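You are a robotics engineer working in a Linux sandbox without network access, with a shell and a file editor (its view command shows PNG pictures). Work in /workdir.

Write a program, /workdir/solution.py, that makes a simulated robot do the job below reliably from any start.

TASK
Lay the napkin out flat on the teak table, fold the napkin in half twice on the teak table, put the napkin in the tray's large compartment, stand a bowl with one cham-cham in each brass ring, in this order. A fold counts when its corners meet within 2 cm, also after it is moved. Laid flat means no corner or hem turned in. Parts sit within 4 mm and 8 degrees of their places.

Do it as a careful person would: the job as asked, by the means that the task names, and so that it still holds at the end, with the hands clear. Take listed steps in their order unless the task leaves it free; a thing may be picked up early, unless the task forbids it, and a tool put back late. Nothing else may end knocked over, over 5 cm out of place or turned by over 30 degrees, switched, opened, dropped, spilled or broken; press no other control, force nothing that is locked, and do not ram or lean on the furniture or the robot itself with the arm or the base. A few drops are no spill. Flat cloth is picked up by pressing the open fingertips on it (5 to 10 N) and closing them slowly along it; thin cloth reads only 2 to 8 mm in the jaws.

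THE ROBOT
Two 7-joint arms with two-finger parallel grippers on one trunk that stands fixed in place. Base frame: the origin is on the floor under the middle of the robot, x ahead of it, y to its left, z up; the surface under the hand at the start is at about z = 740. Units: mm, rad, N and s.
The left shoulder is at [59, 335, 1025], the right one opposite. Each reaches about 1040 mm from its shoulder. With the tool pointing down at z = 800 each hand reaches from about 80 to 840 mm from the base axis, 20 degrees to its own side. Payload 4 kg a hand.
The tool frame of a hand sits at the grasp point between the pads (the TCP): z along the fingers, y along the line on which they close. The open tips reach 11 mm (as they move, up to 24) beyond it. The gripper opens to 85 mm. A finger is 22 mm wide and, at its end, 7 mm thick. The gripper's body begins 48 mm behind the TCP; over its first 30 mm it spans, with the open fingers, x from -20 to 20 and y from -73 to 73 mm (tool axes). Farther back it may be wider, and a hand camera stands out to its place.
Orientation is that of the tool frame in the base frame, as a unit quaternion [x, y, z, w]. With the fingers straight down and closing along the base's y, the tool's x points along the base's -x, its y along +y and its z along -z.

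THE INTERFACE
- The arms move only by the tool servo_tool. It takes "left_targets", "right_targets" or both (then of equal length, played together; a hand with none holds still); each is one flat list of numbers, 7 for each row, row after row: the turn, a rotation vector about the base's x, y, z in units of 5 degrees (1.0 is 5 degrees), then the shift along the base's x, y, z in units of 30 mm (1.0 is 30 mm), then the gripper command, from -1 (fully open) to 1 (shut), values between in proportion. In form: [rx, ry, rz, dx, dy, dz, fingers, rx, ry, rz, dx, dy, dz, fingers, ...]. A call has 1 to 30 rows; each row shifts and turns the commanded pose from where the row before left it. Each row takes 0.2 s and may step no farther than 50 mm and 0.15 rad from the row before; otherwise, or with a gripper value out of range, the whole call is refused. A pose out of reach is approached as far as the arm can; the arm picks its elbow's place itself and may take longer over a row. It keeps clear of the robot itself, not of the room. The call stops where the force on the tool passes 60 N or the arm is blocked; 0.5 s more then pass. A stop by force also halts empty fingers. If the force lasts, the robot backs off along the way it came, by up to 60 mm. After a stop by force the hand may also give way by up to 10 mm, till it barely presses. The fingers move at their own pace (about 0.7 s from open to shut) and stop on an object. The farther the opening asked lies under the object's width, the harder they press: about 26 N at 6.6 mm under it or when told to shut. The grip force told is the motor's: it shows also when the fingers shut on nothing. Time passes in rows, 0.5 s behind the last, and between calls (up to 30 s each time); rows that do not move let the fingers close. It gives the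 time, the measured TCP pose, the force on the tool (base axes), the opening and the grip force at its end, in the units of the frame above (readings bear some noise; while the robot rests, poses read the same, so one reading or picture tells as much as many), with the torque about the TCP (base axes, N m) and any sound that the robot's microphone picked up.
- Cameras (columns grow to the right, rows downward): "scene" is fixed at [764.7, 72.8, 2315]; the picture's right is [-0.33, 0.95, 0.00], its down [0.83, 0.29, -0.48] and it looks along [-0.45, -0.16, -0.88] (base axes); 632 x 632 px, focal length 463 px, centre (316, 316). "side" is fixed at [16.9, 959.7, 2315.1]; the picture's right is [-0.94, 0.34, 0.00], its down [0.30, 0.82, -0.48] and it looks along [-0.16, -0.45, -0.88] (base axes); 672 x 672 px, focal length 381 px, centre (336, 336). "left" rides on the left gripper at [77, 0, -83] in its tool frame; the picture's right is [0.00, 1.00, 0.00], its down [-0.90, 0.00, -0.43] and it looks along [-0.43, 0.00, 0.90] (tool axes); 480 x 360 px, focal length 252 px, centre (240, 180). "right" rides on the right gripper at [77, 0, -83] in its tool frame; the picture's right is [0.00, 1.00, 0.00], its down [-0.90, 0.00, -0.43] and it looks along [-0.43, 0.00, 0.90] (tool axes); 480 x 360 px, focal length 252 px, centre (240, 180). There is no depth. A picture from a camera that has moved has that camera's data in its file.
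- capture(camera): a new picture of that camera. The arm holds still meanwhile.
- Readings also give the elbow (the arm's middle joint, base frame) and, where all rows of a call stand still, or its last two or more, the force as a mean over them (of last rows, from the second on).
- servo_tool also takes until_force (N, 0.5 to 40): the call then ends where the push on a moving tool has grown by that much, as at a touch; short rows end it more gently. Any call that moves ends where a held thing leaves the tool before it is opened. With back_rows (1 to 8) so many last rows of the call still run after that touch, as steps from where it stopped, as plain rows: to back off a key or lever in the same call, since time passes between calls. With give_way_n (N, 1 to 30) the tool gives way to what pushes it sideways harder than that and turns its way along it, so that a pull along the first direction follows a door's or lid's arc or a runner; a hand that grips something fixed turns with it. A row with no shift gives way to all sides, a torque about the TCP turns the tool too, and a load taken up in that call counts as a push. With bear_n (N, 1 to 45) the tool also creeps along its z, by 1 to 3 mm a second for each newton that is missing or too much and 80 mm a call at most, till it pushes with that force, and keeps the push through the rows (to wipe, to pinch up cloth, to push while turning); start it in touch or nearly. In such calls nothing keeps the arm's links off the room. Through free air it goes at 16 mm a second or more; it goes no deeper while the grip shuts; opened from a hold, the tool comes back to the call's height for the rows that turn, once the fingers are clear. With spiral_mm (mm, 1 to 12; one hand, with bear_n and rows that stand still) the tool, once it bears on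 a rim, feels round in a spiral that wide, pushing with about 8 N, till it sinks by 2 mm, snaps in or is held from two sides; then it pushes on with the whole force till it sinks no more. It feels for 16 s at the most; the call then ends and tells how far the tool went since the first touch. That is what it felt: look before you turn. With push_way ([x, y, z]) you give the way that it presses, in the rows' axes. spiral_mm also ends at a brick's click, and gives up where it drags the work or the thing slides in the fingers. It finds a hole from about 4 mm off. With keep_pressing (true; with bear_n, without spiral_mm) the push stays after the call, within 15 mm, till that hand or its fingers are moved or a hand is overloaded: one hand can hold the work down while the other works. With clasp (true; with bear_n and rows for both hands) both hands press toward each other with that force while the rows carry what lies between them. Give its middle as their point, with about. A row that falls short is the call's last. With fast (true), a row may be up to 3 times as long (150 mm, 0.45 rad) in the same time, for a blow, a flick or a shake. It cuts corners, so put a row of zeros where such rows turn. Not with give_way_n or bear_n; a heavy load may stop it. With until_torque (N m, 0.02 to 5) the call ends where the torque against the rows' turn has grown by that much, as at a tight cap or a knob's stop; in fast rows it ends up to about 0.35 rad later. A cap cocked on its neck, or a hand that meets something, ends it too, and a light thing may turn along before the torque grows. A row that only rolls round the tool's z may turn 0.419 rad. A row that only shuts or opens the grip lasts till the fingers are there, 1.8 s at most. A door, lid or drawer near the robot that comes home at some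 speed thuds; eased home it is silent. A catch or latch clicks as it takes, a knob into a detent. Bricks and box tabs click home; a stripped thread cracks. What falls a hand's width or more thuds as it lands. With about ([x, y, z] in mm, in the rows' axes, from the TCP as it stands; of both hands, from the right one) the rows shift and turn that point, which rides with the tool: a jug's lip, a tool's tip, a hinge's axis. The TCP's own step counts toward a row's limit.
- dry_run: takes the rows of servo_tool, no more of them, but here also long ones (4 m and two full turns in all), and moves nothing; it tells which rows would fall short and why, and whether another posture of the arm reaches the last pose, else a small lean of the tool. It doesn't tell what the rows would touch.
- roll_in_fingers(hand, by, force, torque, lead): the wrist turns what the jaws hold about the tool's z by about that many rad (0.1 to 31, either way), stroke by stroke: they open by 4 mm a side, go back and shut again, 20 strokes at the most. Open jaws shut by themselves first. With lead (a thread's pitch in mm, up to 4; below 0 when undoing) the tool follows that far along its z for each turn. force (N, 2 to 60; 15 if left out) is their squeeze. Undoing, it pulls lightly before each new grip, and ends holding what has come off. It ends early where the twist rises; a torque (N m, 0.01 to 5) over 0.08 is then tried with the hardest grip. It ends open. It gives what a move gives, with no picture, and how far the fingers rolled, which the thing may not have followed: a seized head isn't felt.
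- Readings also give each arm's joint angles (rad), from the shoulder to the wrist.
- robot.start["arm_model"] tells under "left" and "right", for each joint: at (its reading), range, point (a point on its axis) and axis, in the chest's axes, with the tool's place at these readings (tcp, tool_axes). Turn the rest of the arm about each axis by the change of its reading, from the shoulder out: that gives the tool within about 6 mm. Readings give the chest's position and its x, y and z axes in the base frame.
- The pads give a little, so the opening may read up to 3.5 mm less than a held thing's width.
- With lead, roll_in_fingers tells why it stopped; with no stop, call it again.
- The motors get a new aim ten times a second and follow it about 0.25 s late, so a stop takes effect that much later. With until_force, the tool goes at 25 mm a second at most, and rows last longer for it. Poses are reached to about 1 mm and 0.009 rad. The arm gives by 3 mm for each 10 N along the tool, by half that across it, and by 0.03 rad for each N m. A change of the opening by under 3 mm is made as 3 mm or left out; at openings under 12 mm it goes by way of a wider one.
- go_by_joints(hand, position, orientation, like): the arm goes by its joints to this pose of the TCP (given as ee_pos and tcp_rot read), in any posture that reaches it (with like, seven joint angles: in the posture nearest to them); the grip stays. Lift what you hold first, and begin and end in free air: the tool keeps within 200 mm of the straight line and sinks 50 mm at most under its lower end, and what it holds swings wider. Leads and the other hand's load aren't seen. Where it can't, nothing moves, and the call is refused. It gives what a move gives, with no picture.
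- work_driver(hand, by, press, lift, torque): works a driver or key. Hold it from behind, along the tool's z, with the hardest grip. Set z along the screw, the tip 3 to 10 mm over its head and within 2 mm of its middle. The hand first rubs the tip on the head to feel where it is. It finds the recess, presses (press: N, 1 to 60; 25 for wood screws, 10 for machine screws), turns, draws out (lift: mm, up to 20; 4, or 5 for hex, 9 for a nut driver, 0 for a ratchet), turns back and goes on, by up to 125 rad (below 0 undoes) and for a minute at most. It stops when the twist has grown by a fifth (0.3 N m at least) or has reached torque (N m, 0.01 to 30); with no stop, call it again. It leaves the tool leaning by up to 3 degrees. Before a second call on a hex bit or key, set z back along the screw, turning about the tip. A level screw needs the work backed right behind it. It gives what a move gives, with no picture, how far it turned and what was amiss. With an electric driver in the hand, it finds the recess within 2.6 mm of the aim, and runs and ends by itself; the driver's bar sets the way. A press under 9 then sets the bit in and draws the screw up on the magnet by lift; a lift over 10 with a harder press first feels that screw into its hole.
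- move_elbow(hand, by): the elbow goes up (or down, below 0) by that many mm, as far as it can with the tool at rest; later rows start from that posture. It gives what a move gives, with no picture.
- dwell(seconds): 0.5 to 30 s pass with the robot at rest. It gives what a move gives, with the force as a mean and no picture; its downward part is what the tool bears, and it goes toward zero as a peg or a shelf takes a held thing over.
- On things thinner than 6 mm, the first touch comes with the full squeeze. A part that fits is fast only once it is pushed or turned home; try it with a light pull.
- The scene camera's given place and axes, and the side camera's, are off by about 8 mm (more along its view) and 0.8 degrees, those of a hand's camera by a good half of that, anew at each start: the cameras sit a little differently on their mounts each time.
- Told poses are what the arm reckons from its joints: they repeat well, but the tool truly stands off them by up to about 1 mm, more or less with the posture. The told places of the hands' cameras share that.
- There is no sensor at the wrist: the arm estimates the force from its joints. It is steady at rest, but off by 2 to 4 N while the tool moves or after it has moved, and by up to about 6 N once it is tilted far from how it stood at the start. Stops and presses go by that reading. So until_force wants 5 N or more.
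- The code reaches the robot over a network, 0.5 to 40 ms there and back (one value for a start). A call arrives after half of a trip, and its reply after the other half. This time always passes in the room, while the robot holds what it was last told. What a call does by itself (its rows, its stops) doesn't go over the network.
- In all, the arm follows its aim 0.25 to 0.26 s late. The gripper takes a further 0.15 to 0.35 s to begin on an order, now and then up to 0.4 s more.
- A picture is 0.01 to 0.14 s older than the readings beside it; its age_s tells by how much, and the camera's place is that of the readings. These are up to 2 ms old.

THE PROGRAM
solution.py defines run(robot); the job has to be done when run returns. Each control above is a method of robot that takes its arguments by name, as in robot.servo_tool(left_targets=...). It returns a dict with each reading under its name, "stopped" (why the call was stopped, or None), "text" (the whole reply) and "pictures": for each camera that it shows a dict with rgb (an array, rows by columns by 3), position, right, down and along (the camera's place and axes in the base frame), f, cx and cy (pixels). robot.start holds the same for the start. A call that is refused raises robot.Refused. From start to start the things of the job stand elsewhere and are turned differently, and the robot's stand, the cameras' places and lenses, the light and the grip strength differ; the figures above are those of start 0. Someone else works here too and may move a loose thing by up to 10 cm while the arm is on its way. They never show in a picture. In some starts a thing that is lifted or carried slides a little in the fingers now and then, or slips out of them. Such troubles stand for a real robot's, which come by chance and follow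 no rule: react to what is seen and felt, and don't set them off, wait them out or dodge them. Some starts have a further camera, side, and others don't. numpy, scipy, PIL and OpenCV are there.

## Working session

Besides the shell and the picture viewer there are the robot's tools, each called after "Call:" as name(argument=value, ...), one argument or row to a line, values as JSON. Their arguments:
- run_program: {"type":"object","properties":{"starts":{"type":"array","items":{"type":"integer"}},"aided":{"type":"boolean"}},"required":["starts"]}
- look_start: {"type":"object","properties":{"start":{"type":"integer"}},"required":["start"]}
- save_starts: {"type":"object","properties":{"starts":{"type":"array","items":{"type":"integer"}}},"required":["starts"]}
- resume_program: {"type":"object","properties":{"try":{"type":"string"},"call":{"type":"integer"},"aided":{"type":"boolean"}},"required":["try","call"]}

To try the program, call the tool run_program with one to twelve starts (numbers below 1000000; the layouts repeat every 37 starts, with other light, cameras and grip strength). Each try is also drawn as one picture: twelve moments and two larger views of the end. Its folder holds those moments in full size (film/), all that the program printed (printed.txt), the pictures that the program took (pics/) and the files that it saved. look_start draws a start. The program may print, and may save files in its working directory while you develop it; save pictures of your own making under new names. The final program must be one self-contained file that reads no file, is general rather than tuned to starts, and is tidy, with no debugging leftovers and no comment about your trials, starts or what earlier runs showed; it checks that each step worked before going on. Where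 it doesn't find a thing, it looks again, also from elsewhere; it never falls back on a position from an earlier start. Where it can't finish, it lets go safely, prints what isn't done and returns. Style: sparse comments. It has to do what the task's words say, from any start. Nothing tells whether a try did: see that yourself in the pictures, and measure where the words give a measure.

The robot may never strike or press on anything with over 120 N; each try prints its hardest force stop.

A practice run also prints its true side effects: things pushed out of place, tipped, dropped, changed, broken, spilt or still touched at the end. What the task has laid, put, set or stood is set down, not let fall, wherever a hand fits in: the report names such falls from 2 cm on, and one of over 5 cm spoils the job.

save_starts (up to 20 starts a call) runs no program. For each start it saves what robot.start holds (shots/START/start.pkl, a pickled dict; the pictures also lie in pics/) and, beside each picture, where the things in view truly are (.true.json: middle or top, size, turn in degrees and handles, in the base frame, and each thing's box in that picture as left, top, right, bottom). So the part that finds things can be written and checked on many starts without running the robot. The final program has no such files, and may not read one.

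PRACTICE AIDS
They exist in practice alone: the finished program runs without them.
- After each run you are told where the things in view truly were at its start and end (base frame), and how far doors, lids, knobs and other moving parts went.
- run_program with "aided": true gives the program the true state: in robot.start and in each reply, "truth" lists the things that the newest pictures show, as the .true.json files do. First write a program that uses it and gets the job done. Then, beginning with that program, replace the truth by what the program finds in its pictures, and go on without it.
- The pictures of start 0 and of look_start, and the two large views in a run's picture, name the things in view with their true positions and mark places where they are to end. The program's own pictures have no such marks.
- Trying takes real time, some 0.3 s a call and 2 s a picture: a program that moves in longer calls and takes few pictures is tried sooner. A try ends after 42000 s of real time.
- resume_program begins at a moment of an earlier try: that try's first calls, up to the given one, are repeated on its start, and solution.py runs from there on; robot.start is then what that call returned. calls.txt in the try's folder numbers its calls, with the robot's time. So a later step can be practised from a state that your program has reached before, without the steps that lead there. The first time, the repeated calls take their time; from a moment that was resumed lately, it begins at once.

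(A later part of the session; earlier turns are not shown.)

```bash
cd /workdir; cat dev/p1.py
```

```text
"""Lay out and fold the napkin, put it in the tray, and serve two bowls of cham-cham."""
import contextlib
import itertools

import cv2
import numpy as np
from scipy import ndimage
from scipy.optimize import minimize
from scipy.spatial.transform import Rotation

TABLE, TABLE_SIZE = 740.0, np.array([580.0, 955.0])
NAPKIN, FIRST_STRIPE = 310.0, 31.0
TRAY_FLOOR, TRAY_RIM, TRAY_SIZE = TABLE + 4, TABLE + 18, (310.0, 210.0)
RING_TOP, RING_INNER, RING_OUTER = TABLE + 8, 36.0, 41.0
BOWL_RADIUS, BOWL_HEIGHT = 37.5, 28.0
PLATE_RADIUS, PLATE_RIM, PLATE_FLOOR = 70.0, TABLE + 16, TABLE + 5
SWEET_LENGTH, SWEET_WIDTH, SWEET_HEIGHT = 46.0, 24.0, 20.0

HANDS = ('left', 'right')
SIDE = {'left': 1, 'right': -1}
OTHER = {'left': 'right', 'right': 'left'}
SHOULDER = {hand: np.array([59.0, 335.0 * side, 1025.0]) for hand, side in SIDE.items()}
CAMERA_AT = np.array([77.0, 0.0, -83.0])
CAMERA_AXES = np.array([[0, 1, 0], [-0.9027, 0, -0.4302], [-0.4302, 0, 0.9027]])
UPPER_ARM, FOREARM, WRIST = 420.8, 314.4, 309.5
DOWN = Rotation.from_quat([0, 1, 0, 0])
OPEN = 85.0
CLEAR, CARRY = TABLE + 100, 38.0
CLOTH, LANE = TABLE + 1.4, 355.0
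FINGER, PINCH, PRESS = 22.0, 46.0, 7.5
HANGING, HALF_HANGING, PLEAT = 256.0, 136.0, 78.0
TRIES = 4
HANDED = -1


class Trouble(Exception):
    """A step did not work out."""


def norm(v):
    return float(np.linalg.norm(v))


def unit(v):
    return np.asarray(v, float) / (norm(v) + 1e-9)


def heading(v):
    return float(np.degrees(np.arctan2(v[1], v[0])))


def way(degrees):
    return np.array([np.cos(np.radians(degrees)), np.sin(np.radians(degrees))])


def wrapped(degrees):
    return (degrees + 180) % 360 - 180


def left_of(v):
    return np.array([-v[1], v[0]])


# ---------------------------------------------------------------- pictures

def mount_offset(picture):
    """Shift (mm) and roll (rad) of a hand camera on its mount, from the edges of the open pads."""
    edges = [((11, 44, 6), (11, 44, -23.5), (0, 1, 0), 2), ((11, 49.2, -2), (11, 49.2, -23.5), (0, -1, 0), 2),
             ((11, 45, -25.5), (11, 48.2, -25.5), (0, 0, 1), 2), ((11, 43, 8.7), (11, 44, 8.7), (0, 0, 1), 0),
             ((-11, 42.5, 4), (-11, 42.5, -20), (-1, 0, 0), 0), ((7, 42.5, 11.8), (-6, 42.5, 11.8), (0, 0, 1), 0)]
    pairs, channels = [], []
    for (start, end, brighter, channel), side in itertools.product(edges, (1, -1)):
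        line = np.linspace(start, end, 8)
        pairs.append(np.stack([line + 0.5 * np.array(brighter), line - 0.5 * np.array(brighter)]) * (1, side, 1))
        channels += [channel] * 8
    points = (np.concatenate(pairs, 1) - CAMERA_AT) @ CAMERA_AXES.T
    root = np.sqrt(picture['rgb'].astype(np.float32))

    def contrast(image, guesses, enough):
        seen = points - guesses[:, None, None, :3]
        u, v = np.moveaxis(seen[..., :2] / seen[..., 2:] * picture['f'], -1, 0)
        roll = guesses[:, 3, None, None] / 200
        where = [picture['cy'] - 0.5 + v + roll * u, picture['cx'] - 0.5 + u - roll * v, np.broadcast_to(channels, u.shape)]
        level = ndimage.map_coordinates(image, where, order=1)
        return np.tanh((level[:, 0] - level[:, 1]) / enough).mean(1)

    grid = np.mgrid[-11:12, -11:12, -18:19:2, 0:1].reshape(4, -1).T.astype(float)
    likely = -0.004 * ((grid[:, :3] / (3, 3, 6)) ** 2).sum(1)
    best = grid[np.argmax(contrast(cv2.GaussianBlur(root, (0, 0), 1.5), grid, 0.5) + likely)]
    fine = cv2.GaussianBlur(root, (0, 0), 0.8)
    best = minimize(lambda guess: -contrast(fine, guess[None], 20)[0], best, method='Nelder-Mead',
                    options={'initial_simplex': np.vstack([best, best + np.eye(4)]), 'xatol': 0.03, 'fatol': 5e-5}).x
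    return best[:3] - (0, 0, 1), best[3] / 200


class Shot:
    """A picture from a hand camera, with the mount's offset taken out."""

    def __init__(self, picture, offset, past_fingers=False):
        axes = np.array([picture['right'], picture['down'], picture['along']], float)
        self.rgb = picture['rgb'].astype(np.float32)
        self.centre = np.array(picture['position']) + offset[0] @ axes
        self.axes = Rotation.from_rotvec([0, 0, offset[1]]).as_matrix() @ axes
        self.f, self.cx, self.cy = picture['f'], picture['cx'], picture['cy']
        self.past_fingers = past_fingers

    def sample(self, points):
        """The colours at these points, and which of them are in view and clear of the open fingers."""
        seen = (points - self.centre) @ self.axes.T
        u, v = np.moveaxis(seen[..., :2] / np.maximum(seen[..., 2:], 1) * self.f, -1, 0)
        inside = (abs(u) < self.cx - 2) & (abs(v) < self.cy - 2)
        clear = (v < 25 + 0.5 * np.maximum(abs(u) - 135, 0)) | ((abs(u) < 64) & (v < 130)) | self.past_fingers
        colours = cv2.remap(self.rgb, (u + self.cx - 0.5).astype(np.float32), (v + self.cy - 0.5).astype(np.float32),
                            cv2.INTER_CUBIC)
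        return np.maximum(colours, 0), inside & clear


class Plan:
    """The level z seen from straight above, put together from shots. Rows run along x, columns along y."""

    def __init__(self, shots, z, centre, half, scale):
        size = np.broadcast_to(2 * np.asarray(half) / scale, 2).astype(int)
        self.shots, self.scale, self.origin = shots, scale, np.asarray(centre[:2], float) - half
        self.xy = self.origin + scale * np.moveaxis(np.mgrid[:size[0], :size[1]], 0, -1)
        points = np.dstack([self.xy, np.full(size, z)])
        self.rgb, best = np.zeros((*size, 3), np.float32), np.zeros(size)
        for shot in shots:
            colours, clear = shot.sample(points)
            shared = clear & (best > 0)
            pale = shared & np.all([rgb.min(-1) > 0.5 * rgb.max(-1) + 10 for rgb in (colours, self.rgb)], 0)
            shared = pale if pale.sum() * scale ** 2 > 6000 else shared
            if shared.sum() > 500:
                colours *= np.median((self.rgb[shared] + 4) / (colours[shared] + 4), 0)
            steepness = clear * (shot.centre[2] - z) / np.linalg.norm(points - shot.centre, axis=-1)
            self.rgb[steepness > best] = colours[steepness > best]
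            best = np.maximum(best, steepness)
        self.seen = best > 0
        level = np.log(self.blur(self.rgb, 1.0) + 4)
        self.red, self.yellow, self.light = level[..., 0] - level[..., 1], level[..., 1] - level[..., 2], level[..., 1]
        self.woody = np.minimum(self.red, self.yellow)
        self.teal = self.seen & (self.red < -0.3)
        self.cream = np.clip((self.yellow - self.red) / 0.2, 0, 1.2) * (self.red < 0.36) * ~self.teal
        self.brass = self.seen * np.clip((self.yellow - np.maximum(self.red, 0) - 0.1) / 0.3, 0, 1)

    def blur(self, image, mm):
        return cv2.GaussianBlur(image.astype(np.float32), (0, 0), mm / self.scale)

    def disc(self, mm):
        width = 2 * max(1, round(mm / self.scale)) + 1
        return cv2.getStructuringElement(cv2.MORPH_ELLIPSE, (width, width))

    def shape(self, mask, operation, mm):
        return cv2.morphologyEx(mask.astype(np.uint8), operation, self.disc(mm)) > 0

    def within(self, centre, radius):
        return np.linalg.norm(self.xy - centre, axis=-1) < radius

    def at(self, image, points):
        index = (np.asarray(points) - self.origin) / self.scale
        return ndimage.map_coordinates(image.astype(np.float32), np.moveaxis(index, -1, 0), order=1)

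    def peaks(self, score, least, apart):
        found, score = [], score.copy()
        while score.max() > least:
            index = np.unravel_index(np.argmax(score), score.shape)
            found.append(self.xy[index])
            score[self.within(self.xy[index], apart)] = least
        return found

    def ovals(self, length, width, headings=(0,), fill=None):
        """For each heading and centre, how well an oval with these half axes runs along edges and encloses the fill."""
        root = self.blur(np.sqrt(self.rgb), max(0.8, 0.7 * self.scale))
        gx, gy = (np.gradient(root, axis=axis) for axis in (0, 1))
        gain = self.shape(self.seen, cv2.MORPH_ERODE, 3 * self.scale) / ((gx ** 2 + gy ** 2).sum(-1) + 0.25)
        edges = ((gx + 1j * gy) ** 2).sum(-1) * gain
        reach = int(length / self.scale) + 6
        grid = self.scale * np.moveaxis(np.mgrid[-reach:reach + 1, -reach:reach + 1], 0, -1)
        scores = []
        for along in map(way, headings):
            level = np.linalg.norm(grid @ np.array([along / length, left_of(along) / width]).T, axis=-1)
            normal = np.gradient(level, axis=0) + 1j * np.gradient(level, axis=1) + 1e-9
            outside = (level - 1) / abs(normal)
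            band = np.exp(-0.5 * outside ** 2)
            turn = band * (normal / abs(normal)) ** 2 / band.sum()
            scores.append(correlate(edges.real, turn.real) + correlate(edges.imag, turn.imag))
            if fill is not None:
                inner, outer = outside < 0, (outside > 0) & (outside < 5)
                scores[-1] += correlate(fill, inner / inner.sum() - outer / outer.sum())
        return np.array(scores)

    def stripe(self, point, across):
        """The middle of the napkin's stripe that runs past a point, or the point itself where none shows."""
        offsets = np.arange(-28, 28, 0.25)
        band = point + offsets[:, None, None] * across + np.outer(np.arange(-9, 10), left_of(across))
        profile = np.median(self.at(self.red - self.yellow, band), 1)
        profile = (ndimage.gaussian_filter1d(profile, 10) - ndimage.gaussian_filter1d(profile, 32)) * (abs(offsets) < 20)
        return point + offsets[np.argmax(profile)] * across * (profile.max() > 0.015)

    def edge(self, point, inward, within=16):
        """Where the wood gives way to the napkin on a line through a point."""
        offsets = np.arange(-within - 8, within + 8, 0.25)
        band = point + offsets[:, None, None] * inward + np.outer(np.arange(-7, 8), left_of(inward))
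        pale = self.light / 2 - self.red / 2 - self.yellow
        rise = ndimage.gaussian_filter1d(np.median(self.at(pale, band), 1), 5, order=1)
        rise *= (abs(offsets) < within) & ndimage.binary_erosion(self.at(self.seen, band).min(1) > 0.99, iterations=16)
        return point + offsets[np.argmax(rise)] * inward * (rise.max() > 0.004)

    def share(self, mask, radius):
        """For each centre, the share of a disc that the mask covers."""
        return correlate(mask & self.seen, self.disc(radius) / self.disc(radius).sum())


def correlate(image, kernel):
    return cv2.filter2D(image.astype(np.float32), -1, kernel, borderType=cv2.BORDER_CONSTANT)


def largest(mask, weight=None):
    labels, count = ndimage.label(mask)
    if not count:
        return mask
    return labels == 1 + np.argmax(ndimage.sum(mask if weight is None else weight, labels, range(1, count + 1)))


def find_table(plan):
    """Lower and upper corner of the teak top: the box of its size that holds the most light wood."""
    wood = plan.seen & (plan.woody > 0.2)
    if wood.sum() * plan.scale ** 2 < 40000:
        return None
    wood &= plan.light > np.percentile(plan.light[wood], 70) - 0.65
    wood &= plan.woody > 0.5 * np.median(plan.woody[wood])
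    score = ndimage.uniform_filter(wood - 0.3 * plan.seen, np.round(TABLE_SIZE / plan.scale).astype(int), mode='constant')
    return plan.xy[score > score.max() - 0.001].mean(0) + np.outer((-0.5, 0.5), TABLE_SIZE)


def find_tray(plan, allowed):
    """Lower and upper corner of the tray's rim. Its floor may be white with glare, so the walls have to do."""
    walls = plan.shape(plan.seen & allowed & (plan.red < -0.25), cv2.MORPH_OPEN, 1.5)
    tray = walls & largest(plan.shape(walls, cv2.MORPH_DILATE, 9))
    if not tray.any() or abs(np.ptp(plan.xy[tray], axis=0) - TRAY_SIZE).max() > 18:
        return None
    return np.array([plan.xy[tray].min(0), plan.xy[tray].max(0)])


def find_rings(plan):
    reach = int((RING_OUTER + 6) / plan.scale)
    radius = plan.scale * np.hypot(*np.mgrid[-reach:reach + 1, -reach:reach + 1])
    ring = (radius > RING_INNER) & (radius < RING_OUTER)
    around = (abs(radius - RING_INNER + 3) < 2) | (abs(radius - RING_OUTER - 3) < 2)
    score = correlate(plan.blur(plan.brass, 0.8), ring / ring.sum() - around / around.sum())
    return plan.peaks(score, 0.25, 2 * RING_OUTER)


def find_dishes(plan, radius, allowed=True):
    """Centres of round grey or white dishes, the clearest first. An empty ring in glare is none."""
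    grey = plan.share((plan.red < 0.3) & ~plan.teal & (plan.light > 3), radius - 4)
    around = plan.share(plan.brass > 0.5, 45) - 0.44 * plan.share(plan.brass > 0.5, 30)
    wood, sweet = plan.share(plan.red > 0.3, radius + 25), plan.share(plan.cream > 0.5, 18)
    return [centre for centre in plan.peaks(plan.ovals(radius, radius)[0] * (grey > 0.4) * allowed, 0.4, 1.7 * radius)
            if plan.at(grey, [centre]) > 0.6 and plan.at((around < 0.1) | (wood > 0.3) | (sweet > 0.3), [centre])]


def find_sweets(plan, allowed=True):
    """Centre and heading of each cham-cham, the clearest first."""
    headings = np.arange(0, 180, 6)
    scores = plan.ovals(SWEET_LENGTH / 2, SWEET_WIDTH / 2, headings, plan.cream)
    best = scores.max(0) * (plan.share(plan.cream > 0.4, 8) > 0.7) * allowed
    return [(centre, headings[np.argmax([plan.at(score, [centre])[0] for score in scores])])
            for centre in plan.peaks(best, 0.85, SWEET_WIDTH - 2)]


class Corner:
    """A tip of the napkin's outline: its place, the ways its two edges leave it, and how like a true corner it is."""

    def __init__(self, index, place, ahead, back):
        self.index, self.place, self.ahead, self.back = index, place, ahead, back
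        self.inward = unit(left_of(ahead) - left_of(back))
        self.angle = float(np.degrees(np.arccos(np.clip(ahead @ back, -1, 1))))
        self.square = self.pattern = 0.0

    @property
    def clean(self):
        return self.square > 0.7 and self.pattern > 0.64

    @property
    def likeness(self):
        return self.square + max(self.pattern, 0)


class Cloth:
    """The napkin as it lies in a plan."""

    def __init__(self, plan, allowed):
        self.plan = plan
        pale = plan.seen & allowed & (plan.red > -0.2) & (plan.light > 2.6)
        pink = plan.red - plan.yellow
        stripes = pale & (pink > 0.03) & (plan.woody < 0.35)
        weight = pale & (plan.red > -0.05) & (pink > -0.3)
        pink = np.maximum(pink - plan.blur(pink * weight, 9) / (plan.blur(weight, 9) + 1e-3), 0) * weight
        stripes &= plan.blur(pink, 1.3) > 0.09
        core = largest(plan.shape(pale & (plan.woody < 0.3), cv2.MORPH_OPEN, 4), stripes)
        if (core & stripes).sum() * plan.scale ** 2 < 300:
            raise Trouble('the napkin is not in view')
        around = plan.shape(stripes & core, cv2.MORPH_DILATE, 5)
        white = np.median(plan.woody[around])
        self.mask = self.grow(around & (plan.woody < white + 0.07) & (plan.red > white - 0.1), ~pale, white)
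        self.pink = plan.blur(np.minimum(pink, 0.14) * self.mask, 1.5)
        self.area = self.mask.sum() * plan.scale ** 2
        self.centre = plan.xy[self.mask].mean(0)
        self.whole = not (plan.shape(self.mask, cv2.MORPH_DILATE, 4) & ~np.pad(plan.seen[1:-1, 1:-1], 1)).any()
        self.outline = self.trace()
        self.corners = self.find_corners()

    def grow(self, seeds, barred, white):
        """Floods from the stripes and from plain wood and tray, so that glare beside the cloth is left out."""
        plan = self.plan
        plain = (plan.woody > white + 0.23) | (plan.red < white - 0.2)
        markers = np.where(barred | plan.shape(plain, cv2.MORPH_ERODE, 2), 1, 2 * seeds)
        relief = np.dstack([250 * plan.woody + 60, 70 * np.log(plan.blur(plan.rgb[..., 2], 1) + 4) - 150, 0 * plan.woody])
        flooded = cv2.watershed(np.clip(relief, 0, 255).astype(np.uint8), markers.astype(np.int32))
        mask = plan.blur(np.select([flooded == 2, flooded < 0], [1, 0.5]), 1.2) > 0.5
        return ndimage.binary_fill_holes(largest(plan.shape(mask, cv2.MORPH_OPEN, 2), seeds))

    def trace(self):
        """The outline, counterclockwise, a point for each millimetre."""
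        contour = max(cv2.findContours(self.mask.astype(np.uint8), cv2.RETR_EXTERNAL, cv2.CHAIN_APPROX_NONE)[0], key=len)
        points = self.plan.origin + self.plan.scale * contour[:, 0, ::-1]
        if cv2.contourArea(points.astype(np.float32), oriented=True) < 0:
            points = points[::-1]
        points = ndimage.gaussian_filter1d(points, 1.0, axis=0, mode='wrap')
        run = np.r_[0, np.cumsum(np.linalg.norm(np.diff(points, axis=0), axis=1))]
        return np.column_stack([np.interp(np.arange(0, run[-1]), run, column) for column in points.T])

    def find_corners(self):
        outline = self.outline
        ahead, back = np.roll(outline, -14, 0) - outline, np.roll(outline, 14, 0) - outline
        inner = np.degrees(np.arctan2(back[:, 1], back[:, 0]) - np.arctan2(ahead[:, 1], ahead[:, 0])) % 360
        tips = list(np.flatnonzero((inner < 140) & (inner == ndimage.minimum_filter1d(inner, 25, mode='wrap'))))
        for farthest in np.argmax(outline @ way(np.arange(45, 360, 90)), 0):
            if all(norm(outline[farthest] - outline[tip]) > 40 for tip in tips):
                tips.append(farthest)
        corners = []
        for index in tips:
            arms = [np.take(outline, index + sign * np.arange(5, 26), 0, mode='wrap') for sign in (1, -1)]
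            ways = [unit(arm[10:].mean(0) - arm[:11].mean(0)) for arm in arms]
            normals = np.array([left_of(w) for w in ways])
            place = np.linalg.lstsq(normals, [n @ arm.mean(0) for n, arm in zip(normals, arms)], rcond=None)[0]
            corner = Corner(index, place if norm(place - outline[index]) < 7 else outline[index], *ways)
            self.judge(corner)
            corners.append(corner)
        return corners

    def judge(self, corner):
        """Compares the outline with a right angle, and the stripes with those of a true corner."""
        sides = np.array([way(heading(corner.inward) + turn) for turn in (-45, 45)])
        grid = np.moveaxis(np.mgrid[-13:28:2, -13:28:2], 0, -1)
        cloth, quadrant = self.plan.at(self.mask, corner.place + grid @ sides), (grid > 0).all(-1)
        weight = np.exp(-np.linalg.norm(grid, axis=-1) / 15)
        corner.square = 1 - (weight * abs(cloth - quadrant)).sum() / (weight * quadrant).sum()
        sides = np.array([way(heading(corner.inward) + turn * np.clip(corner.angle, 76, 104)) for turn in (-0.5, 0.5)])
        grid = np.moveaxis(np.mgrid[4:52:2, 4:52:2], 0, -1)
        seen = (self.plan.at(self.pink, corner.place + grid @ sides) + 1e-6 * grid[..., 0]).ravel()
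        corner.pattern = max(np.corrcoef(seen, np.exp(-0.5 * ((grid - stripes) / 4) ** 2).sum(-1).ravel())[0, 1]
                             for stripes in itertools.product(FIRST_STRIPE + np.array([-4, -1, 2, 5]), repeat=2))

    def quadrangle(self):
        """The corners near right, far right, far left and near left, by lines fitted to the sides."""
        box = cv2.boxPoints(cv2.minAreaRect(self.outline.astype(np.float32)))
        if cv2.contourArea(box, oriented=True) < 0:
            box = box[::-1]
        box = np.roll(box, -np.argmax((np.roll(box, -1, 0) - box)[:, 0] / np.linalg.norm(np.roll(box, -1, 0) - box, axis=1)), 0)
        sides = np.roll(box, -1, 0) - box
        gaps = np.array([(self.outline - start) @ left_of(unit(side)) for start, side in zip(box, sides)])
        lines = []
        for k in range(4):
            points = self.outline[np.argmin(gaps, 0) == k]
            line = cv2.fitLine(points.astype(np.float32), cv2.DIST_HUBER, 0, 0.01, 0.01).ravel()
            lines.append((left_of(line[:2]), left_of(line[:2]) @ line[2:]))
        return np.array([np.linalg.lstsq([lines[k - 1][0], lines[k][0]], [lines[k - 1][1], lines[k][1]], rcond=None)[0]
                         for k in range(4)])

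    def measures(self, short, long, spare):
        """Whether the napkin fills a rectangle of this size and stands out by no more than so much."""
        sides = np.sort(cv2.minAreaRect(self.outline.astype(np.float32))[1]) - (short, long)
        return self.whole and sides.min() > -10 and sides.max() < spare and self.area > 0.92 * short * long

    def length(self):
        return 2 * cv2.minEnclosingCircle(self.outline.astype(np.float32))[1]

    def halved(self):
        return self.measures(NAPKIN / 2, NAPKIN, 21)

    def quartered(self):
        return self.measures(NAPKIN / 2, NAPKIN / 2, 30)

    def square(self, roughly):
        """For the twice folded napkin: its corners from its old centre along the second crease and on, and the way of that crease."""
        corners = self.quadrangle()[::HANDED]
        corners = np.roll(corners, -np.argmax([unit(corners[k - 3] - corners[k]) @ roughly for k in range(4)]), 0)
        return corners, unit(corners[1:3].sum(0) - corners[::3].sum(0))

    def shortfall(self, roughly):
        """How far the layers below stand out beyond the top layer's free corner, which its crossing stripes give away."""
        corners, crease = self.square(roughly)
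        sides = np.array([crease, HANDED * left_of(crease)])
        crossings = corners[2] + np.moveaxis(np.mgrid[-66:-12, -72:-12], 0, -1).reshape(-1, 2) @ sides
        guesses = []
        for turn in range(-15, 10, 3):
            ways = way(heading(crease) + HANDED * (turn + np.array([0, 90]))).T
            arms = [self.plan.at(self.pink, crossings[:, None] + np.outer(np.arange(-50, 24, 2), w)).mean(1) for w in ways]
            score = arms[0] * arms[1]
            guesses.append((score.max(), *(crossings[np.argmax(score)] + FIRST_STRIPE * ways.sum(0))))
        beyond = (self.outline - max(guesses)[1:]) @ sides.T
        return np.array([np.max(beyond[abs(beyond[:, 1 - k]) < 28, k], initial=0) for k in (0, 1)])

    def skew(self):
        corners = self.quadrangle()
        return heading(corners[1:3].sum(0) - corners[::3].sum(0))

    def tucked(self):
        """The side on which a far corner of the spread napkin is turned in, if any."""
        gaps = [np.linalg.norm(self.outline - corner, axis=1).min() for corner in self.quadrangle()[1:3]]
        if self.area > 0.98 * NAPKIN ** 2 and 11 < max(gaps) < 30:
            return 'right' if gaps[0] > gaps[1] else 'left'

    def lies_flat(self):
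        tips = [min(self.corners, key=lambda tip: norm(tip.place - corner)) for corner in self.quadrangle()]
        sides = np.array([norm(tips[k].place - tips[k - 1].place) for k in range(4)])
        diagonals = [norm(tips[k].place - tips[k + 2].place) for k in range(2)]
        return (self.whole and self.area > 0.98 * NAPKIN ** 2 and abs(sides - NAPKIN - 1).max() < 15
                and np.ptp(diagonals) < 26 and all(tip.square > 0.68 and tip.pattern > 0.55 for tip in tips))
```

```bash
cd /workdir; cat dev/p2.py; sed -n 1,170p dev/p3.py; cat dev/tail.py dev/x37.py
```

```text
# ---------------------------------------------------------------- arms

def pose(xy, z, yaw, width, lean=(0, 0)):
    """Place of the fingertips, turn about the vertical, lean of the fingers toward x and y (degrees), and opening."""
    return np.array([xy[0], xy[1], z, yaw, lean[0], lean[1], width], float)


def changed(p, shift=(0, 0), z=None, width=None):
    return pose(p[:2] + shift, p[2] if z is None else z, p[3], p[6] if width is None else width, p[4:6])


def tool_frame(p):
    turn = Rotation.from_rotvec(np.radians([p[5], -p[4], 0])) * Rotation.from_euler('z', p[3], degrees=True) * DOWN
    beyond = np.sqrt(57 ** 2 - (p[6] / 2 - 6.3) ** 2) - 32.7
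    return p[:3] - beyond * turn.apply([0, 0, 1]), turn


def posture(hand, p):
    """Joint angles for a pose with the elbow up, or None where the pose is out of easy reach."""
    tcp, turn = tool_frame(p)
    fingers = turn.apply([0, 0, 1])
    wrist = tcp - WRIST * fingers - SHOULDER[hand]
    span = norm(wrist)
    if not 265 < span < 716:
        return None
    upper = np.arccos(wrist[2] / span) - np.arccos((UPPER_ARM ** 2 + span ** 2 - FOREARM ** 2) / (2 * UPPER_ARM * span))
    elbow = np.arccos((span ** 2 - UPPER_ARM ** 2 - FOREARM ** 2) / (2 * UPPER_ARM * FOREARM))
    bend = np.arccos(np.clip(np.append(np.sin(upper + elbow) * unit(wrist[:2]), np.cos(upper + elbow)) @ fingers, -1, 1))
    if bend > np.radians(107):
        return None
    swing, roll = SIDE[hand] * np.radians([heading(wrist), p[3] - heading(wrist)])
    return np.array([-swing, upper, 0, elbow, 0, bend, np.pi - roll])


def reaches(hand, p):
    return posture(hand, p) is not None


def leaned(hand, p, along=None, most=66):
    """The pose with the least extra lean that brings it into reach."""
    along = unit(p[:2] - SHOULDER[hand][:2]) if along is None else along
    for lean in sorted(range(-most, most + 1, 2), key=abs):
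        tried = pose(p, p[2], p[3], p[6], p[4:6] + lean * along)
        if reaches(hand, tried):
            return tried
    raise Trouble(f'a place is out of the {hand} hand\'s reach')


def yaws(hand, xy, yaw, period):
    """All turns of that kind that the wrist can take at this place."""
    outward = heading(np.asarray(xy[:2]) - SHOULDER[hand][:2])
    return [turn for turn in yaw % period + np.arange(-720, 720, period) if 12 < SIDE[hand] * (turn - outward) < 348]


def nearest(values, to):
    return min(values, key=lambda value: norm(value - to))


def view(hand, at, distance, yaw):
    """An open hand whose camera has this point in the clear part of its picture, as steeply as the arm allows."""
    outward = unit(at[:2] - SHOULDER[hand][:2])
    for lean in sorted(range(-30, 67, 3), key=abs):
        p = pose((0, 0), 0, yaw, OPEN, lean * outward - 10 * way(yaw))
        tcp, turn = tool_frame(p)
        p[:3] = at - turn.apply(CAMERA_AT + distance * np.array([-0.174, 0, 0.985])) - tcp
        if reaches(hand, p):
            return p
    raise Trouble(f'the {hand} camera cannot get a place into view')


def aside(hand):
    return leaned(hand, pose((300, 620 * SIDE[hand]), 1030, 100 * SIDE[hand], OPEN))


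def foremost(p):
    """How far ahead the hand's camera, fingers or wrist come."""
    tcp, turn = tool_frame(p)
    return tcp[0] + max(turn.apply([CAMERA_AT, (0, 45, 0), (0, -45, 0), (0, 0, -150), (0, 0, -WRIST)])[:, 0] + (32, 20, 20, 55, 55))


def gap_between(first, second):
    """Room between two upright hands, each taken as discs for its wrist, camera and knuckles."""
    radii = np.array([54, 42, 25, 25])
    discs = [p[:2] + np.array([(0, 0), -77 * way(p[3]), 38 * way(p[3] + 90), 38 * way(p[3] - 90)]) for p in (first, second)]
    return (np.linalg.norm(discs[0][:, None] - discs[1], axis=-1) - radii - radii[:, None]).min()


class Arms:
    """Both arms, moved through poses. A leg maps hands to poses; it may also give a step (mm) and a least count of rows."""

    def __init__(self, robot):
        self.robot, self.reading = robot, dict(robot.start)
        self.offsets = {hand: mount_offset(robot.start['pictures'][hand]) for hand in HANDS}
        self.pose = {hand: self.measured(hand, OPEN) for hand in HANDS}
        self.drift, self.wall = {}, np.inf

    def measured(self, hand, width):
        turn, tcp = Rotation.from_quat(self.reading[hand + '_tcp_rot']), np.array(self.reading[hand + '_ee_pos'])
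        fingers = turn.apply([0, 0, 1])
        p = pose((0, 0), 0, 0, width, np.degrees(np.arccos(np.clip(-fingers[2], -1, 1))) * unit(fingers[:2]))
        origin, unturned = tool_frame(p)
        yaw = np.degrees((turn * unturned.inv()).as_rotvec() @ -fingers)
        rough = heading(tcp - WRIST * fingers - SHOULDER[hand])
        rough += SIDE[hand] * (180 - np.degrees(self.reading[hand + '_joint angles'][6]))
        p[:4] = *(tcp - origin), yaw + 360 * round((rough - yaw) / 360)
        return p

    def width(self, hand):
        return self.reading[hand + '_grip_width']

    def force(self, hand):
        return np.array(self.reading[hand + '_ft_force'])

    def look(self, hand, past_fingers=False):
        return Shot(self.robot.capture(camera=hand)['pictures'][hand], self.offsets[hand], past_fingers)

    def move(self, *legs, rest=0):
        hands = [hand for hand in HANDS if any(hand in leg for leg in legs)]
        path = [{hand: self.pose[hand] for hand in hands}]
        for leg in legs:
            start = path[-1]
            change = {hand: leg.get(hand, start[hand]) - start[hand] for hand in hands}
            shift = max(norm(tool_frame(start[hand] + change[hand])[0] - tool_frame(start[hand])[0]) for hand in hands)
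            turn = max(abs(change[hand][3]) + norm(change[hand][4:6]) for hand in hands)
            count = int(np.ceil(max(leg.get('rows', 1), shift / leg.get('step', 43), turn / 8.4)))
            path += [{hand: start[hand] + change[hand] * (k + 1) / count for hand in hands} for k in range(count)]
        if any(foremost(p) > max(self.wall, foremost(path[0][hand])) for poses in path for hand, p in poses.items()):
            raise Trouble('a hand would come too near the wall')
        path += path[-1:] * rest
        for first in range(0, len(path) - 1, 30):
            self.play(path[first:first + 31])
        self.drift.update({hand: 0.7 * (self.reading[hand + '_ee_pos'] - tool_frame(p)[0]).clip(-5, 5)
                           for hand, p in path[-1].items() if rest and p[2] > CLOTH + 20})

    def play(self, path):
        rows = {}
        for hand in path[0]:
            frames = [tool_frame(poses[hand]) for poses in path]
            frames[0] = frames[0][0] + self.drift.pop(hand, 0), frames[0][1]
            rows[hand + '_targets'] = [
                float(value) for (here, turn), (there, new_turn), poses in zip(frames, frames[1:], path[1:])
                for value in (*(new_turn * turn.inv()).as_rotvec(degrees=True) / 5, *(there - here) / 30,
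                              np.clip(1 - 2 * poses[hand][6] / OPEN, -1, 1))]
        self.follow(path[-1], self.robot.servo_tool, **rows)

    def follow(self, targets, control, **arguments):
        try:
            self.reading.update(control(**arguments))
        except self.robot.Refused as refusal:
            raise Trouble(f'a move was refused: {refusal}') from None
        short = any(norm(tool_frame(p)[0] - self.reading[hand + '_ee_pos']) > 12 for hand, p in targets.items())
        if short or self.reading['stopped'] or 'out of reach' in self.reading['text']:
            self.pose.update({hand: self.measured(hand, p[6]) for hand, p in targets.items()})
            raise Trouble(self.reading['stopped'] or 'a hand fell short')
        self.pose.update(targets)

    def route(self, start, targets):
        """Legs along straight lines, leaning where the way leaves easy reach."""
        count = 1 + int(max(norm(p[:3] - start[hand][:3]) for hand, p in targets.items()) / 130)
        return [{hand: leaned(hand, start[hand] + (p - start[hand]) * (k + 1) / count) for hand, p in targets.items()}
                for k in range(count)]

    def travel(self, targets):
        """Takes empty hands over all that is on the table. A hand with no target steps aside."""
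        targets = {hand: targets.get(hand, aside(hand)) for hand in HANDS}

        def high(poses):
            return {hand: leaned(hand, changed(p, z=max(p[2], CLEAR))) for hand, p in poses.items()}

        if min(p[2] for p in self.pose.values()) < CLEAR - 1:
            self.move(high(self.pose))
        above = high(targets)
        try:
            self.move(*self.route(self.pose, above), rest=1)
            astray = [hand for hand in HANDS if abs(self.reading[hand + '_joint angles'][2]) > 1.5]
        except Trouble:
            astray = sorted(HANDS, key=lambda hand: SIDE[hand] * (self.pose[hand][1] - above[hand][1]))
        for hand in astray:
            tcp, turn = tool_frame(above[hand])
            self.drift.pop(hand, None)
            self.follow({hand: above[hand]}, self.robot.go_by_joints, hand=hand, position=tcp.tolist(),
                        orientation=turn.as_quat().tolist(), like=posture(hand, above[hand]).tolist())
        if astray or min(p[2] for p in targets.values()) < CLEAR:
            self.move(targets, rest=2)


# ---------------------------------------------------------------- the table

class Scene:
    """What was last seen on the teak table."""

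    def __init__(self, arms):
        self.arms = arms
        self.table = self.tray = self.plate = self.napkin = None
        self.bowls, self.shots, self.serving = [], [], False

    def look_pair(self, centre, spread, distance):
        self.arms.travel({hand: view(hand, np.array([centre[0], centre[1] + spread * side, TABLE]), distance, 90 * side)
                          for hand, side in SIDE.items()})
        return [self.arms.look(hand) for hand in HANDS]

    def look_at(self, hand, at, distance, yaw=None):
        """A plan of the level of this point, from a camera above it."""
        if yaw is None:
            yaw = nearest(yaws(hand, at, self.arms.pose[hand][3], 10), self.arms.pose[hand][3])
        self.arms.travel({hand: view(hand, at, distance, yaw)})
        return Plan([self.arms.look(hand)], at[2], at, 0.5 * distance, distance / 300)

    def look_wide(self, centre):
        self.shots += self.look_pair((np.clip(centre[0] - 60, 450, 640), np.clip(centre[1], -280, 330)), 300, 500)

    def find_top(self):
        """Looks down from above the table's middle, as far as that is known, until the middle stays where it is."""
        first = [Shot(self.arms.robot.start['pictures'][hand], self.arms.offsets[hand]) for hand in HANDS]
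        aim = None
        for blind in ((600, 0), (600, -250), (600, 300), (450, 0)):
            self.table = find_table(Plan(self.shots + first, TABLE, (600, 0), (500, 900), 4))
            centre = blind if self.table is None else self.table.mean(0)
            if aim is not None and norm(np.subtract(centre, aim)) < 90:
                return
            aim = centre
            self.look_wide(aim)
        if self.table is None:
            raise Trouble('the teak table cannot be found')

    def survey(self):
        self.shots = []
        for shift in ((0, 0), (-120, 50), (120, -50)):
            if self.table is None:
                self.find_top()
            else:
                self.look_wide(self.table.mean(0) + shift)
            self.arms.wall = self.table[1, 0] + 5
            near = self.table.mean(0) - (70, 0) + shift if self.napkin is None or any(shift) else self.napkin
            self.shots += self.look_pair(near, 95, 340)
            missing = self.take_stock()
            if not missing:
                return
        raise Trouble(f'{missing} cannot be found')

    def take_stock(self):
        """Finds the things in the survey's shots; tells what is missing."""
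        area = self.table.mean(0), (self.table[1] - self.table[0]) / 2 + 30, 1.5
        plan = Plan(self.shots, TRAY_RIM, *area)
        tray, plates = find_tray(plan, inside(self.table, plan.xy, 20)), find_dishes(plan, PLATE_RADIUS, inside(self.table, plan.xy, 30))
        if tray is None or not plates:
            return 'the tray' if plates else 'the plate'
        self.tray, self.plate = tray, plates[0]
        plan = Plan(self.shots, TABLE + BOWL_HEIGHT, *area)
        bowls = find_dishes(plan, BOWL_RADIUS, inside(self.table, plan.xy, 15) & ~plan.within(self.plate, 90))
        bowls = [bowl for bowl in bowls if self.serving or not inside(tray, bowl)]
        if len(bowls) < 2:
            return 'a bowl'
        self.bowls = bowls[:2]
        plan = Plan(self.shots, CLOTH, *area)
        try:
            self.napkin = Cloth(plan, self.off_dishes(plan)).centre
        except Trouble:
            return 'the napkin'

    def dishes(self):
        return [(self.plate, PLATE_RADIUS)] + [(bowl, BOWL_RADIUS) for bowl in self.bowls]

    def off_dishes(self, plan):
        return np.all([inside(self.table, plan.xy, -20)] + [~plan.within(c, radius + 6) for c, radius in self.dishes()], 0)

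    def disturbed(self, shots, cloth):
        """Whether a dish or the tray shows where there was none."""
        for z, radius, known in ((PLATE_RIM, PLATE_RADIUS, [self.plate]), (TABLE + BOWL_HEIGHT, BOWL_RADIUS, self.bowls)):
            plan = Plan(shots, z, self.napkin, 300, 1.5)
            allowed = inside(self.table, plan.xy, 20) & ~inside(self.tray, plan.xy) & (cloth.plan.at(cloth.mask, plan.xy) < 0.5)
            found = find_dishes(plan, radius, allowed & (radius == PLATE_RADIUS or ~plan.within(self.plate, 90)))
            if any(norm(nearest(known, centre) - centre) > 25 for centre in found):
                return True
        return (plan.teal & inside(self.table, plan.xy) & ~inside(self.tray, plan.xy, -25)).sum() * plan.scale ** 2 > 1500

    def look_at_napkin(self, shots=None):
        for distance in (340, 340, 440, 520, 340):
            if distance > 500:
                self.survey()
            shots = shots or self.look_pair(self.napkin, 0.28 * distance, distance)
            with contextlib.suppress(Trouble):
                plan = Plan(shots, CLOTH, self.napkin, 260, 1.0)
                cloth = Cloth(plan, self.off_dishes(plan))
                self.napkin = cloth.centre
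                if cloth.whole:
                    if self.disturbed(shots, cloth):
                        self.survey()
                    return cloth
            shots = None
        raise Trouble('the napkin cannot be seen whole')

    def floor(self, xy):
        if inside(self.tray, xy):
            return TRAY_FLOOR
        return PLATE_FLOOR if norm(xy - self.plate) < PLATE_RADIUS - 10 else TABLE

    def free(self, xy, margin):
        """Whether a place is this far from the table's edges, the dishes and the tray's walls."""
        low, high = self.tray
        compartment = np.array([(high[0] - TRAY_SIZE[1], low[1]), high])
        return (inside(self.table, xy, margin) and all(norm(xy - centre) > radius + margin for centre, radius in self.dishes())
                and (not inside(self.tray, xy, -margin) or inside(compartment, xy, margin + 6)))

    def free_spot(self, bowl, hands, near, leftmost=-np.inf):
        """The free place nearest to a point where these hands can stand and take this bowl."""
        spots = np.mgrid[tuple(slice(low + 65, high - 65, 10) for low, high in self.table.T)].reshape(2, -1).T
        good = ~inside(self.tray, spots, -70) & (spots[:, 1] > leftmost)
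        others = [dish for dish in self.dishes() if norm(dish[0] - bowl) > 30]
        for centre, radius in others + ([] if inside(self.tray, self.napkin) else [(self.napkin, 130)]):
            good &= np.linalg.norm(spots - centre, axis=1) > radius + BOWL_RADIUS + 25
        for hand in hands:
            good &= abs(np.linalg.norm(spots - SHOULDER[hand][:2], axis=1) - 485) < 205
        if not good.any():
            raise Trouble('there is no free place for a bowl')
        return nearest(spots[good], near)


def inside(box, xy, margin=0):
    return ((xy > box[0] + margin) & (xy < box[1] - margin)).all(-1)


def nearer_hand(xy):
    return 'left' if xy[1] > 0 else 'right'


# ---------------------------------------------------------------- bowls and sweets

class Server:
    """Moves the dishes and the cham-chams."""

    def __init__(self, scene):
        self.scene, self.arms = scene, scene.arms
        self.rings, self.taken_from = [], {}

    def find_bowl(self, hand, index, yaw=None):
        """Looks into a bowl and notes its place; tells how many cham-chams it holds."""
        bowls = self.scene.bowls
        for distance in (210, 380, 210):
            rim = self.scene.floor(bowls[index]) + BOWL_HEIGHT
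            plan = self.scene.look_at(hand, np.append(bowls[index], rim), distance, yaw)
            found = find_dishes(plan, BOWL_RADIUS, ~plan.within(bowls[1 - index], 50) & ~plan.within(self.scene.plate, 70))
            if found:
                moved, bowls[index] = norm(found[0] - bowls[index]), found[0]
                if moved < 25 and distance < 300:
                    plan = Plan(plan.shots, rim - 14, found[0], 60, 0.8)
                    return len(find_sweets(plan, plan.within(found[0], 19)))
        raise Trouble('a bowl is not where it was')

    def find_loose_sweet(self):
        """The hand for a cham-cham that is in no bowl, its centre and its heading."""
        scene = self.scene

        def loose(plan):


# ======== practice only
import os, pickle, time, traceback, functools
np.set_printoptions(precision=1, suppress=True, linewidth=200)
LOG = open('log.txt', 'w', buffering=1)
RUN, START = int(os.path.basename(os.getcwd()).split('_')[0]), int(os.getcwd().split('start')[-1].split('_')[0])
D = dict(n=0, depth=0, calls=0, truth={}, step='', t=0, scene=None)
def log(*a): print(' ' * D['depth'] + ' '.join(str(x) for x in a), file=LOG)
def meet(q):
    q = np.array(q); return [round(norm(q[i] - q[j])) for i, j in ((0, 1), (1, 2), (2, 3), (3, 0), (0, 2), (1, 3))]
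class Proxy:
    def __init__(s, r): s.r = r; s.start = r.start; s.Refused = r.Refused
    def __getattr__(s, name):
        def call(**kw):
            D['calls'] += 1; rep = getattr(s.r, name)(**kw); D['t'] = rep.get('time', D['t'])
            if name == 'capture':
                h = kw['camera']; f = f"cap_{D['n']:03d}_{h}_{D['step']}.pkl"; D['n'] += 1
                pickle.dump(dict(D['arms'].reading, **rep, offsets=D['arms'].offsets), open(f, 'wb'))
                for t in rep.get('truth', []): D['truth'][t['name']] = [u for u in rep['truth'] if u['name'] == t['name']]
                log(f"#{D['calls']}", f)
            else:
                hs = [h for h in HANDS if h + '_targets' in kw or kw.get('hand') == h]
                odd = [l[:200] for l in rep['text'].split('\n') if 'out of reach' in l or 'sound' in l or 'heard' in l]
                log(f"#{D['calls']}", name[:5], rep['time'], *(f"{h[0]} {np.array(rep[h + '_ee_pos'])} F{np.array(rep[h + '_ft_force'])} w{rep[h + '_grip_width']}/{rep[h + '_grip_force']}" for h in hs), rep['stopped'] or '', odd or '')
            return rep
        return call
def traced(cls, *names):
    for name in names:
        def wrap(f, name=name):
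            @functools.wraps(f)
            def g(s, *a, **k):
                if name in ('spread', 'toss', 'fold_first', 'fold_second', 'stow', 'smooth', 'serve') and D['scene']:
                    save = dict(offsets=D['arms'].offsets, pose=D['arms'].pose, **{x: getattr(D['scene'], x) for x in ('table', 'tray', 'plate', 'bowls', 'napkin')})
                    pickle.dump(save, open(f"state_{D['calls']}_{name}.pkl", 'wb'))
                log('>', name, *[x for x in a if isinstance(x, (str, int, float, dict, np.ndarray)) and 'Corner' not in str(x)]); D['depth'] += 1; old = D['step']; D['step'] = name
                try: r = f(s, *a, **k)
                except Trouble as e: log('TROUBLE', e); D['last'] = name + '!'; raise
                finally: D['depth'] -= 1; D['step'] = old
                T = D['truth']
                if name == 'look_at_napkin':
                    log('= cloth', r.centre, 'area %.3f' % (r.area / NAPKIN ** 2), r.whole, 'flat', r.lies_flat(), 'rect', np.sort(cv2.minAreaRect(r.outline.astype('f'))[1]), 'quad', r.quadrangle().round().astype(int).tolist(), [(k.place.round().astype(int).tolist(), round(float(k.square), 2), round(float(k.pattern), 2)) for k in r.corners])
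                    if 'napkin' in T: t = T['napkin'][0]; log('= TRUE', np.array(t['own_corners']).astype(int).tolist(), t['lies_open'], t['top_z'], 'meet', meet(t['own_corners']))
                    D['looks'] = D.get('looks', 0) + 1
                    pickle.dump(dict(rgb=r.plan.rgb.astype('u1'), origin=r.plan.origin, outline=r.outline, corners=[(k.place, k.square, k.pattern) for k in r.corners], truth=T.get('napkin'), after=D.get('last', '') + D.get('tag', '')), open(f"cloth_{D['looks']:02d}.pkl", 'wb'))
                elif name == 'survey':
                    log('= table', s.table.ravel(), 'tray', s.tray.ravel(), 'plate', s.plate, 'bowls', *s.bowls, 'napkin', s.napkin)
                    log('= TRUE', {n: [t['centre'][:2] for t in T.get(n, [])] for n in ('teal tray', 'sweets plate', 'steel katori bowl')})
                elif name == 'find_bowl': log('= bowl', s.scene.bowls[a[1]], r, 'rings', *s.rings, 'TRUE', [t['centre'] for t in T.get('steel katori bowl', [])])
                elif r is not None and name != 'lay_flat': log('=', r)
                if name in ('spread', 'pull_apart', 'toss', 'fold_first', 'fold_second', 'stow', 'smooth'): D['last'] = name + (' '.join(map(str, a[1:])) if name == 'spread' else '')
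                return r
            return g
        setattr(cls, name, wrap(getattr(cls, name)))
traced(Scene, 'survey', 'look_at_napkin')
traced(Server, 'find_bowl', 'find_loose_sweet', 'fill', 'move_bowl', 'find_places', 'stand', 'serve', 'push_plate', 'put_back')
traced(Folder, 'centred', 'pinch', 'pull_apart', 'spread', 'toss', 'let_go', 'fold_first', 'fold_second', 'stow', 'smooth')
_arms, _scene = Arms.__init__, Scene.__init__
def _a(s, robot): D['arms'] = s; _arms(s, robot)
def _s(s, arms): D['scene'] = s; _scene(s, arms)
Arms.__init__, Scene.__init__ = _a, _s
_run = run
def run(robot):
    t = time.time()
    try: globals().get('trial', _run)(Proxy(robot))
    except Exception as e: log(traceback.format_exc()); print('EXC', repr(e))
    log('real', round(time.time() - t))
def true_corners(robot):
    rep = robot.r.capture(camera='left'); D['calls'] += 1
    t = [t for t in rep.get('truth', []) if t['name'] == 'napkin']
    return np.array(t[0]['own_corners'], float) if t else np.full((4, 3), 0.0)
def say(what):
    K = true_corners(D['robot'])[D['order']]
    log('STAGE', what, 'x', (K[:, 0] - K[2, 0]).round(), 'y', (K[:, 1] - K[2, 1]).round(), 'z', (K[:, 2] - 740).round(), 'C', K[2].round(), 'w', [D['arms'].width(h) for h in HANDS])
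def told(K, what, u):
    K = K[D['order']]; m = K[1:3, :2].mean(0)
    log('RESULT', what, 'max', max(meet(K)), 'u', ((K[:, :2] - m) @ u).round(), 'v', ((K[:, :2] - m) @ left_of(u) * HANDED).round(), 'z', (K[:, 2] - 740).round(), 'head', round(heading(u)))
traced(Folder, 'align', 'inset')
LIMIT, SERVE, ONCE = 420, False, True
def wrap(robot):
    D['robot'] = robot
    last = lambda: np.array(D['truth']['napkin'][0]['own_corners'], float)
    _p, _l, _s = Folder.pinch, Folder.landing, Folder.sweep_open
    def pinch(s, grips, *a, **k):
        _p(s, grips, *a, **k)
        if D['step'] == 'stow': log('STAGE stow held', [s.arms.width(h) for h in grips]); s.arms.look(*grips)
    def landing(s, hold, end, along, sides):
        r = _l(s, hold, end, along, sides); say('aim %s %.1f' % (r[1] - end, heading(r[2]) - heading(along))); return r
    def sweep(s, *a): say('placed'); _s(s, *a)
    Folder.pinch, Folder.landing, Folder.sweep_open = pinch, landing, sweep
    _a = Folder.attempt
    def attempt(s, step, cloth):
        name = step.__name__
        if D['t'] > LIMIT and name == 'open_up': raise Trouble('enough')
        if name == 'fold_first': D['order'] = [int(np.argmin(np.linalg.norm(last()[:, :2] - cloth.quadrangle()[i], axis=1))) for i in (0, 3, 2, 1)]; log('ORDER', D['order'])
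        cloth = _a(s, step, cloth)
        if name == 'fold_first':
            K = last()[D['order']]; log('RESULT strip near top-bottom', K[1] - K[0], 'far', K[2] - K[3], 'len', round(norm(K[1] - K[2])), round(norm(K[0] - K[3])), 'rect', np.sort(cv2.minAreaRect(cloth.outline.astype('f'))[1]).round(), 'skew', round(cloth.skew()), 'C', K[2])
        if name in ('fold_second', 'align', 'smooth', 'stow'):
            told(last(), '%s short %s rect %s' % (name[-6:], cloth.shortfall(s.crease).round(), np.sort(cv2.minAreaRect(cloth.outline.astype('f'))[1]).round()), cloth.square(s.crease)[1])
        return cloth
    Folder.attempt = attempt
    _fs = Folder.fold_and_stow
    def fs(s):
        if D['t'] > LIMIT or D.get('once'): raise Trouble('enough')
        D['once'] = ONCE
        _fs(s)
    Folder.fold_and_stow = fs
    if not SERVE: Server.serve = lambda s: None
def trial(robot):
    wrap(robot); _run(robot)
```

```bash
cd /workdir; for d in runs/085_* runs/089_*; do echo "$(basename $d) $(grep -h ORDER $d/log.txt | head -1) $(grep -h 'RESULT strip' $d/log.txt | head -1 | cut -c1-150)"; done
```

```text
085_start703 ORDER [3, 2, 1, 0] RESULT strip near top-bottom [-11.   4.   1.] far [-14.   4.   2.] len 312 315 rect [160. 327.] skew 1
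085_start704 ORDER [0, 3, 2, 1] RESULT strip near top-bottom [7. 3. 1.] far [ 6. 12.  0.] len 313 315 rect [161. 325.] skew -4
085_start705 ORDER [0, 3, 2, 1] RESULT strip near top-bottom [11. 14.  0.] far [6. 3. 7.] len 309 315 rect [160. 324.] skew 3
085_start706 ORDER [3, 2, 1, 0] RESULT strip near top-bottom [ 1. 18.  0.] far [-4.  1.  0.] len 308 314 rect [161. 327.] skew 1
085_start707 ORDER [3, 2, 1, 0] RESULT strip near top-bottom [-5. 13.  0.] far [-7.  7.  2.] len 313 315 rect [159. 322.] skew 1
085_start709 ORDER [3, 2, 1, 0] RESULT strip near top-bottom [ -4. -12.   1.] far [-13.  -2.   2.] len 309 317 rect [159. 323.] skew 3
085_start710 ORDER [3, 2, 1, 0] RESULT strip near top-bottom [-4. 14.  0.] far [-6.  0.  0.] len 312 315 rect [175. 328.] skew 2
085_start713 ORDER [3, 2, 1, 0] RESULT strip near top-bottom [-3. 16.  0.] far [-4.  5.  0.] len 316 317 rect [160. 326.] skew 1
085_start716 ORDER [3, 2, 1, 0] RESULT strip near top-bottom [-11.   4.   0.] far [-11.   5.   0.] len 314 314 rect [157. 328.] skew -2
085_start724 ORDER [0, 3, 2, 1] 
085_start725 ORDER [0, 3, 2, 1] RESULT strip near top-bottom [24.  9.  1.] far [ 23. -20.  -9.] len 312 314 rect [164. 336.] skew 3
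085_start726 ORDER [3, 2, 1, 0] RESULT strip near top-bottom [-3.  6.  0.] far [-9.  0.  1.] len 311 317 rect [159. 328.] skew -2
089_start740 ORDER [2, 1, 0, 3] RESULT strip near top-bottom [3. 8. 0.] far [ 4. 13.  0.] len 316 316 rect [158. 327.] skew -3 C [691. -45. 741.]
089_start742 ORDER [0, 3, 2, 1] RESULT strip near top-bottom [13. 17.  0.] far [ 9.  4. -2.] len 309 314 rect [162. 327.] skew 2 C [ 639. -129.  741.]
089_start743 ORDER [3, 2, 1, 0] RESULT strip near top-bottom [-7. 10.  0.] far [-9.  6.  0.] len 314 316 rect [161. 323.] skew 2 C [621.  16. 741.]
089_start744 ORDER [3, 2, 1, 0] RESULT strip near top-bottom [-1. 13.  0.] far [-3.  1.  2.] len 313 316 rect [154. 326.] skew 1 C [630. -35. 743.]
089_start746 ORDER [3, 2, 1, 0] RESULT strip near top-bottom [-6.  2.  1.] far [-10.   1.   0.] len 313 317 rect [158. 330.] skew 2 C [ 677. -148.  741.]
089_start747 ORDER [3, 2, 1, 0] RESULT strip near top-bottom [-4. 14.  0.] far [-7. -1.  1.] len 313 316 rect [159. 326.] skew 1 C [623.  12. 742.]
089_start750 ORDER [0, 3, 2, 1] RESULT strip near top-bottom [16. 15.  0.] far [11.  3.  4.] len 308 314 rect [159. 330.] skew 1 C [630. -28. 745.]
089_start753 ORDER [3, 2, 1, 0] RESULT strip near top-bottom [-7. 12.  0.] far [-10.   8.   0.] len 314 317 rect [157. 330.] skew -1 C [727. 306. 741.]
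089_start761 ORDER [0, 3, 2, 1] RESULT strip near top-bottom [13. 16.  0.] far [ 9. 17.  3.] len 306 310 rect [157. 332.] skew 0 C [ 627. -238.  757.]
089_start762 ORDER [0, 3, 2, 1] RESULT strip near top-bottom [ -6. -33.   0.] far [-5. 14. -1.] len 314 316 rect [166. 321.] skew -5 C [ 784. -146.  741.]
089_start763  
089_start770 ORDER [3, 2, 1, 0] RESULT strip near top-bottom [-11.   3.   1.] far [-14.   2.   2.] len 313 316 rect [154. 332.] skew 2 C [721. -94. 743.]
```

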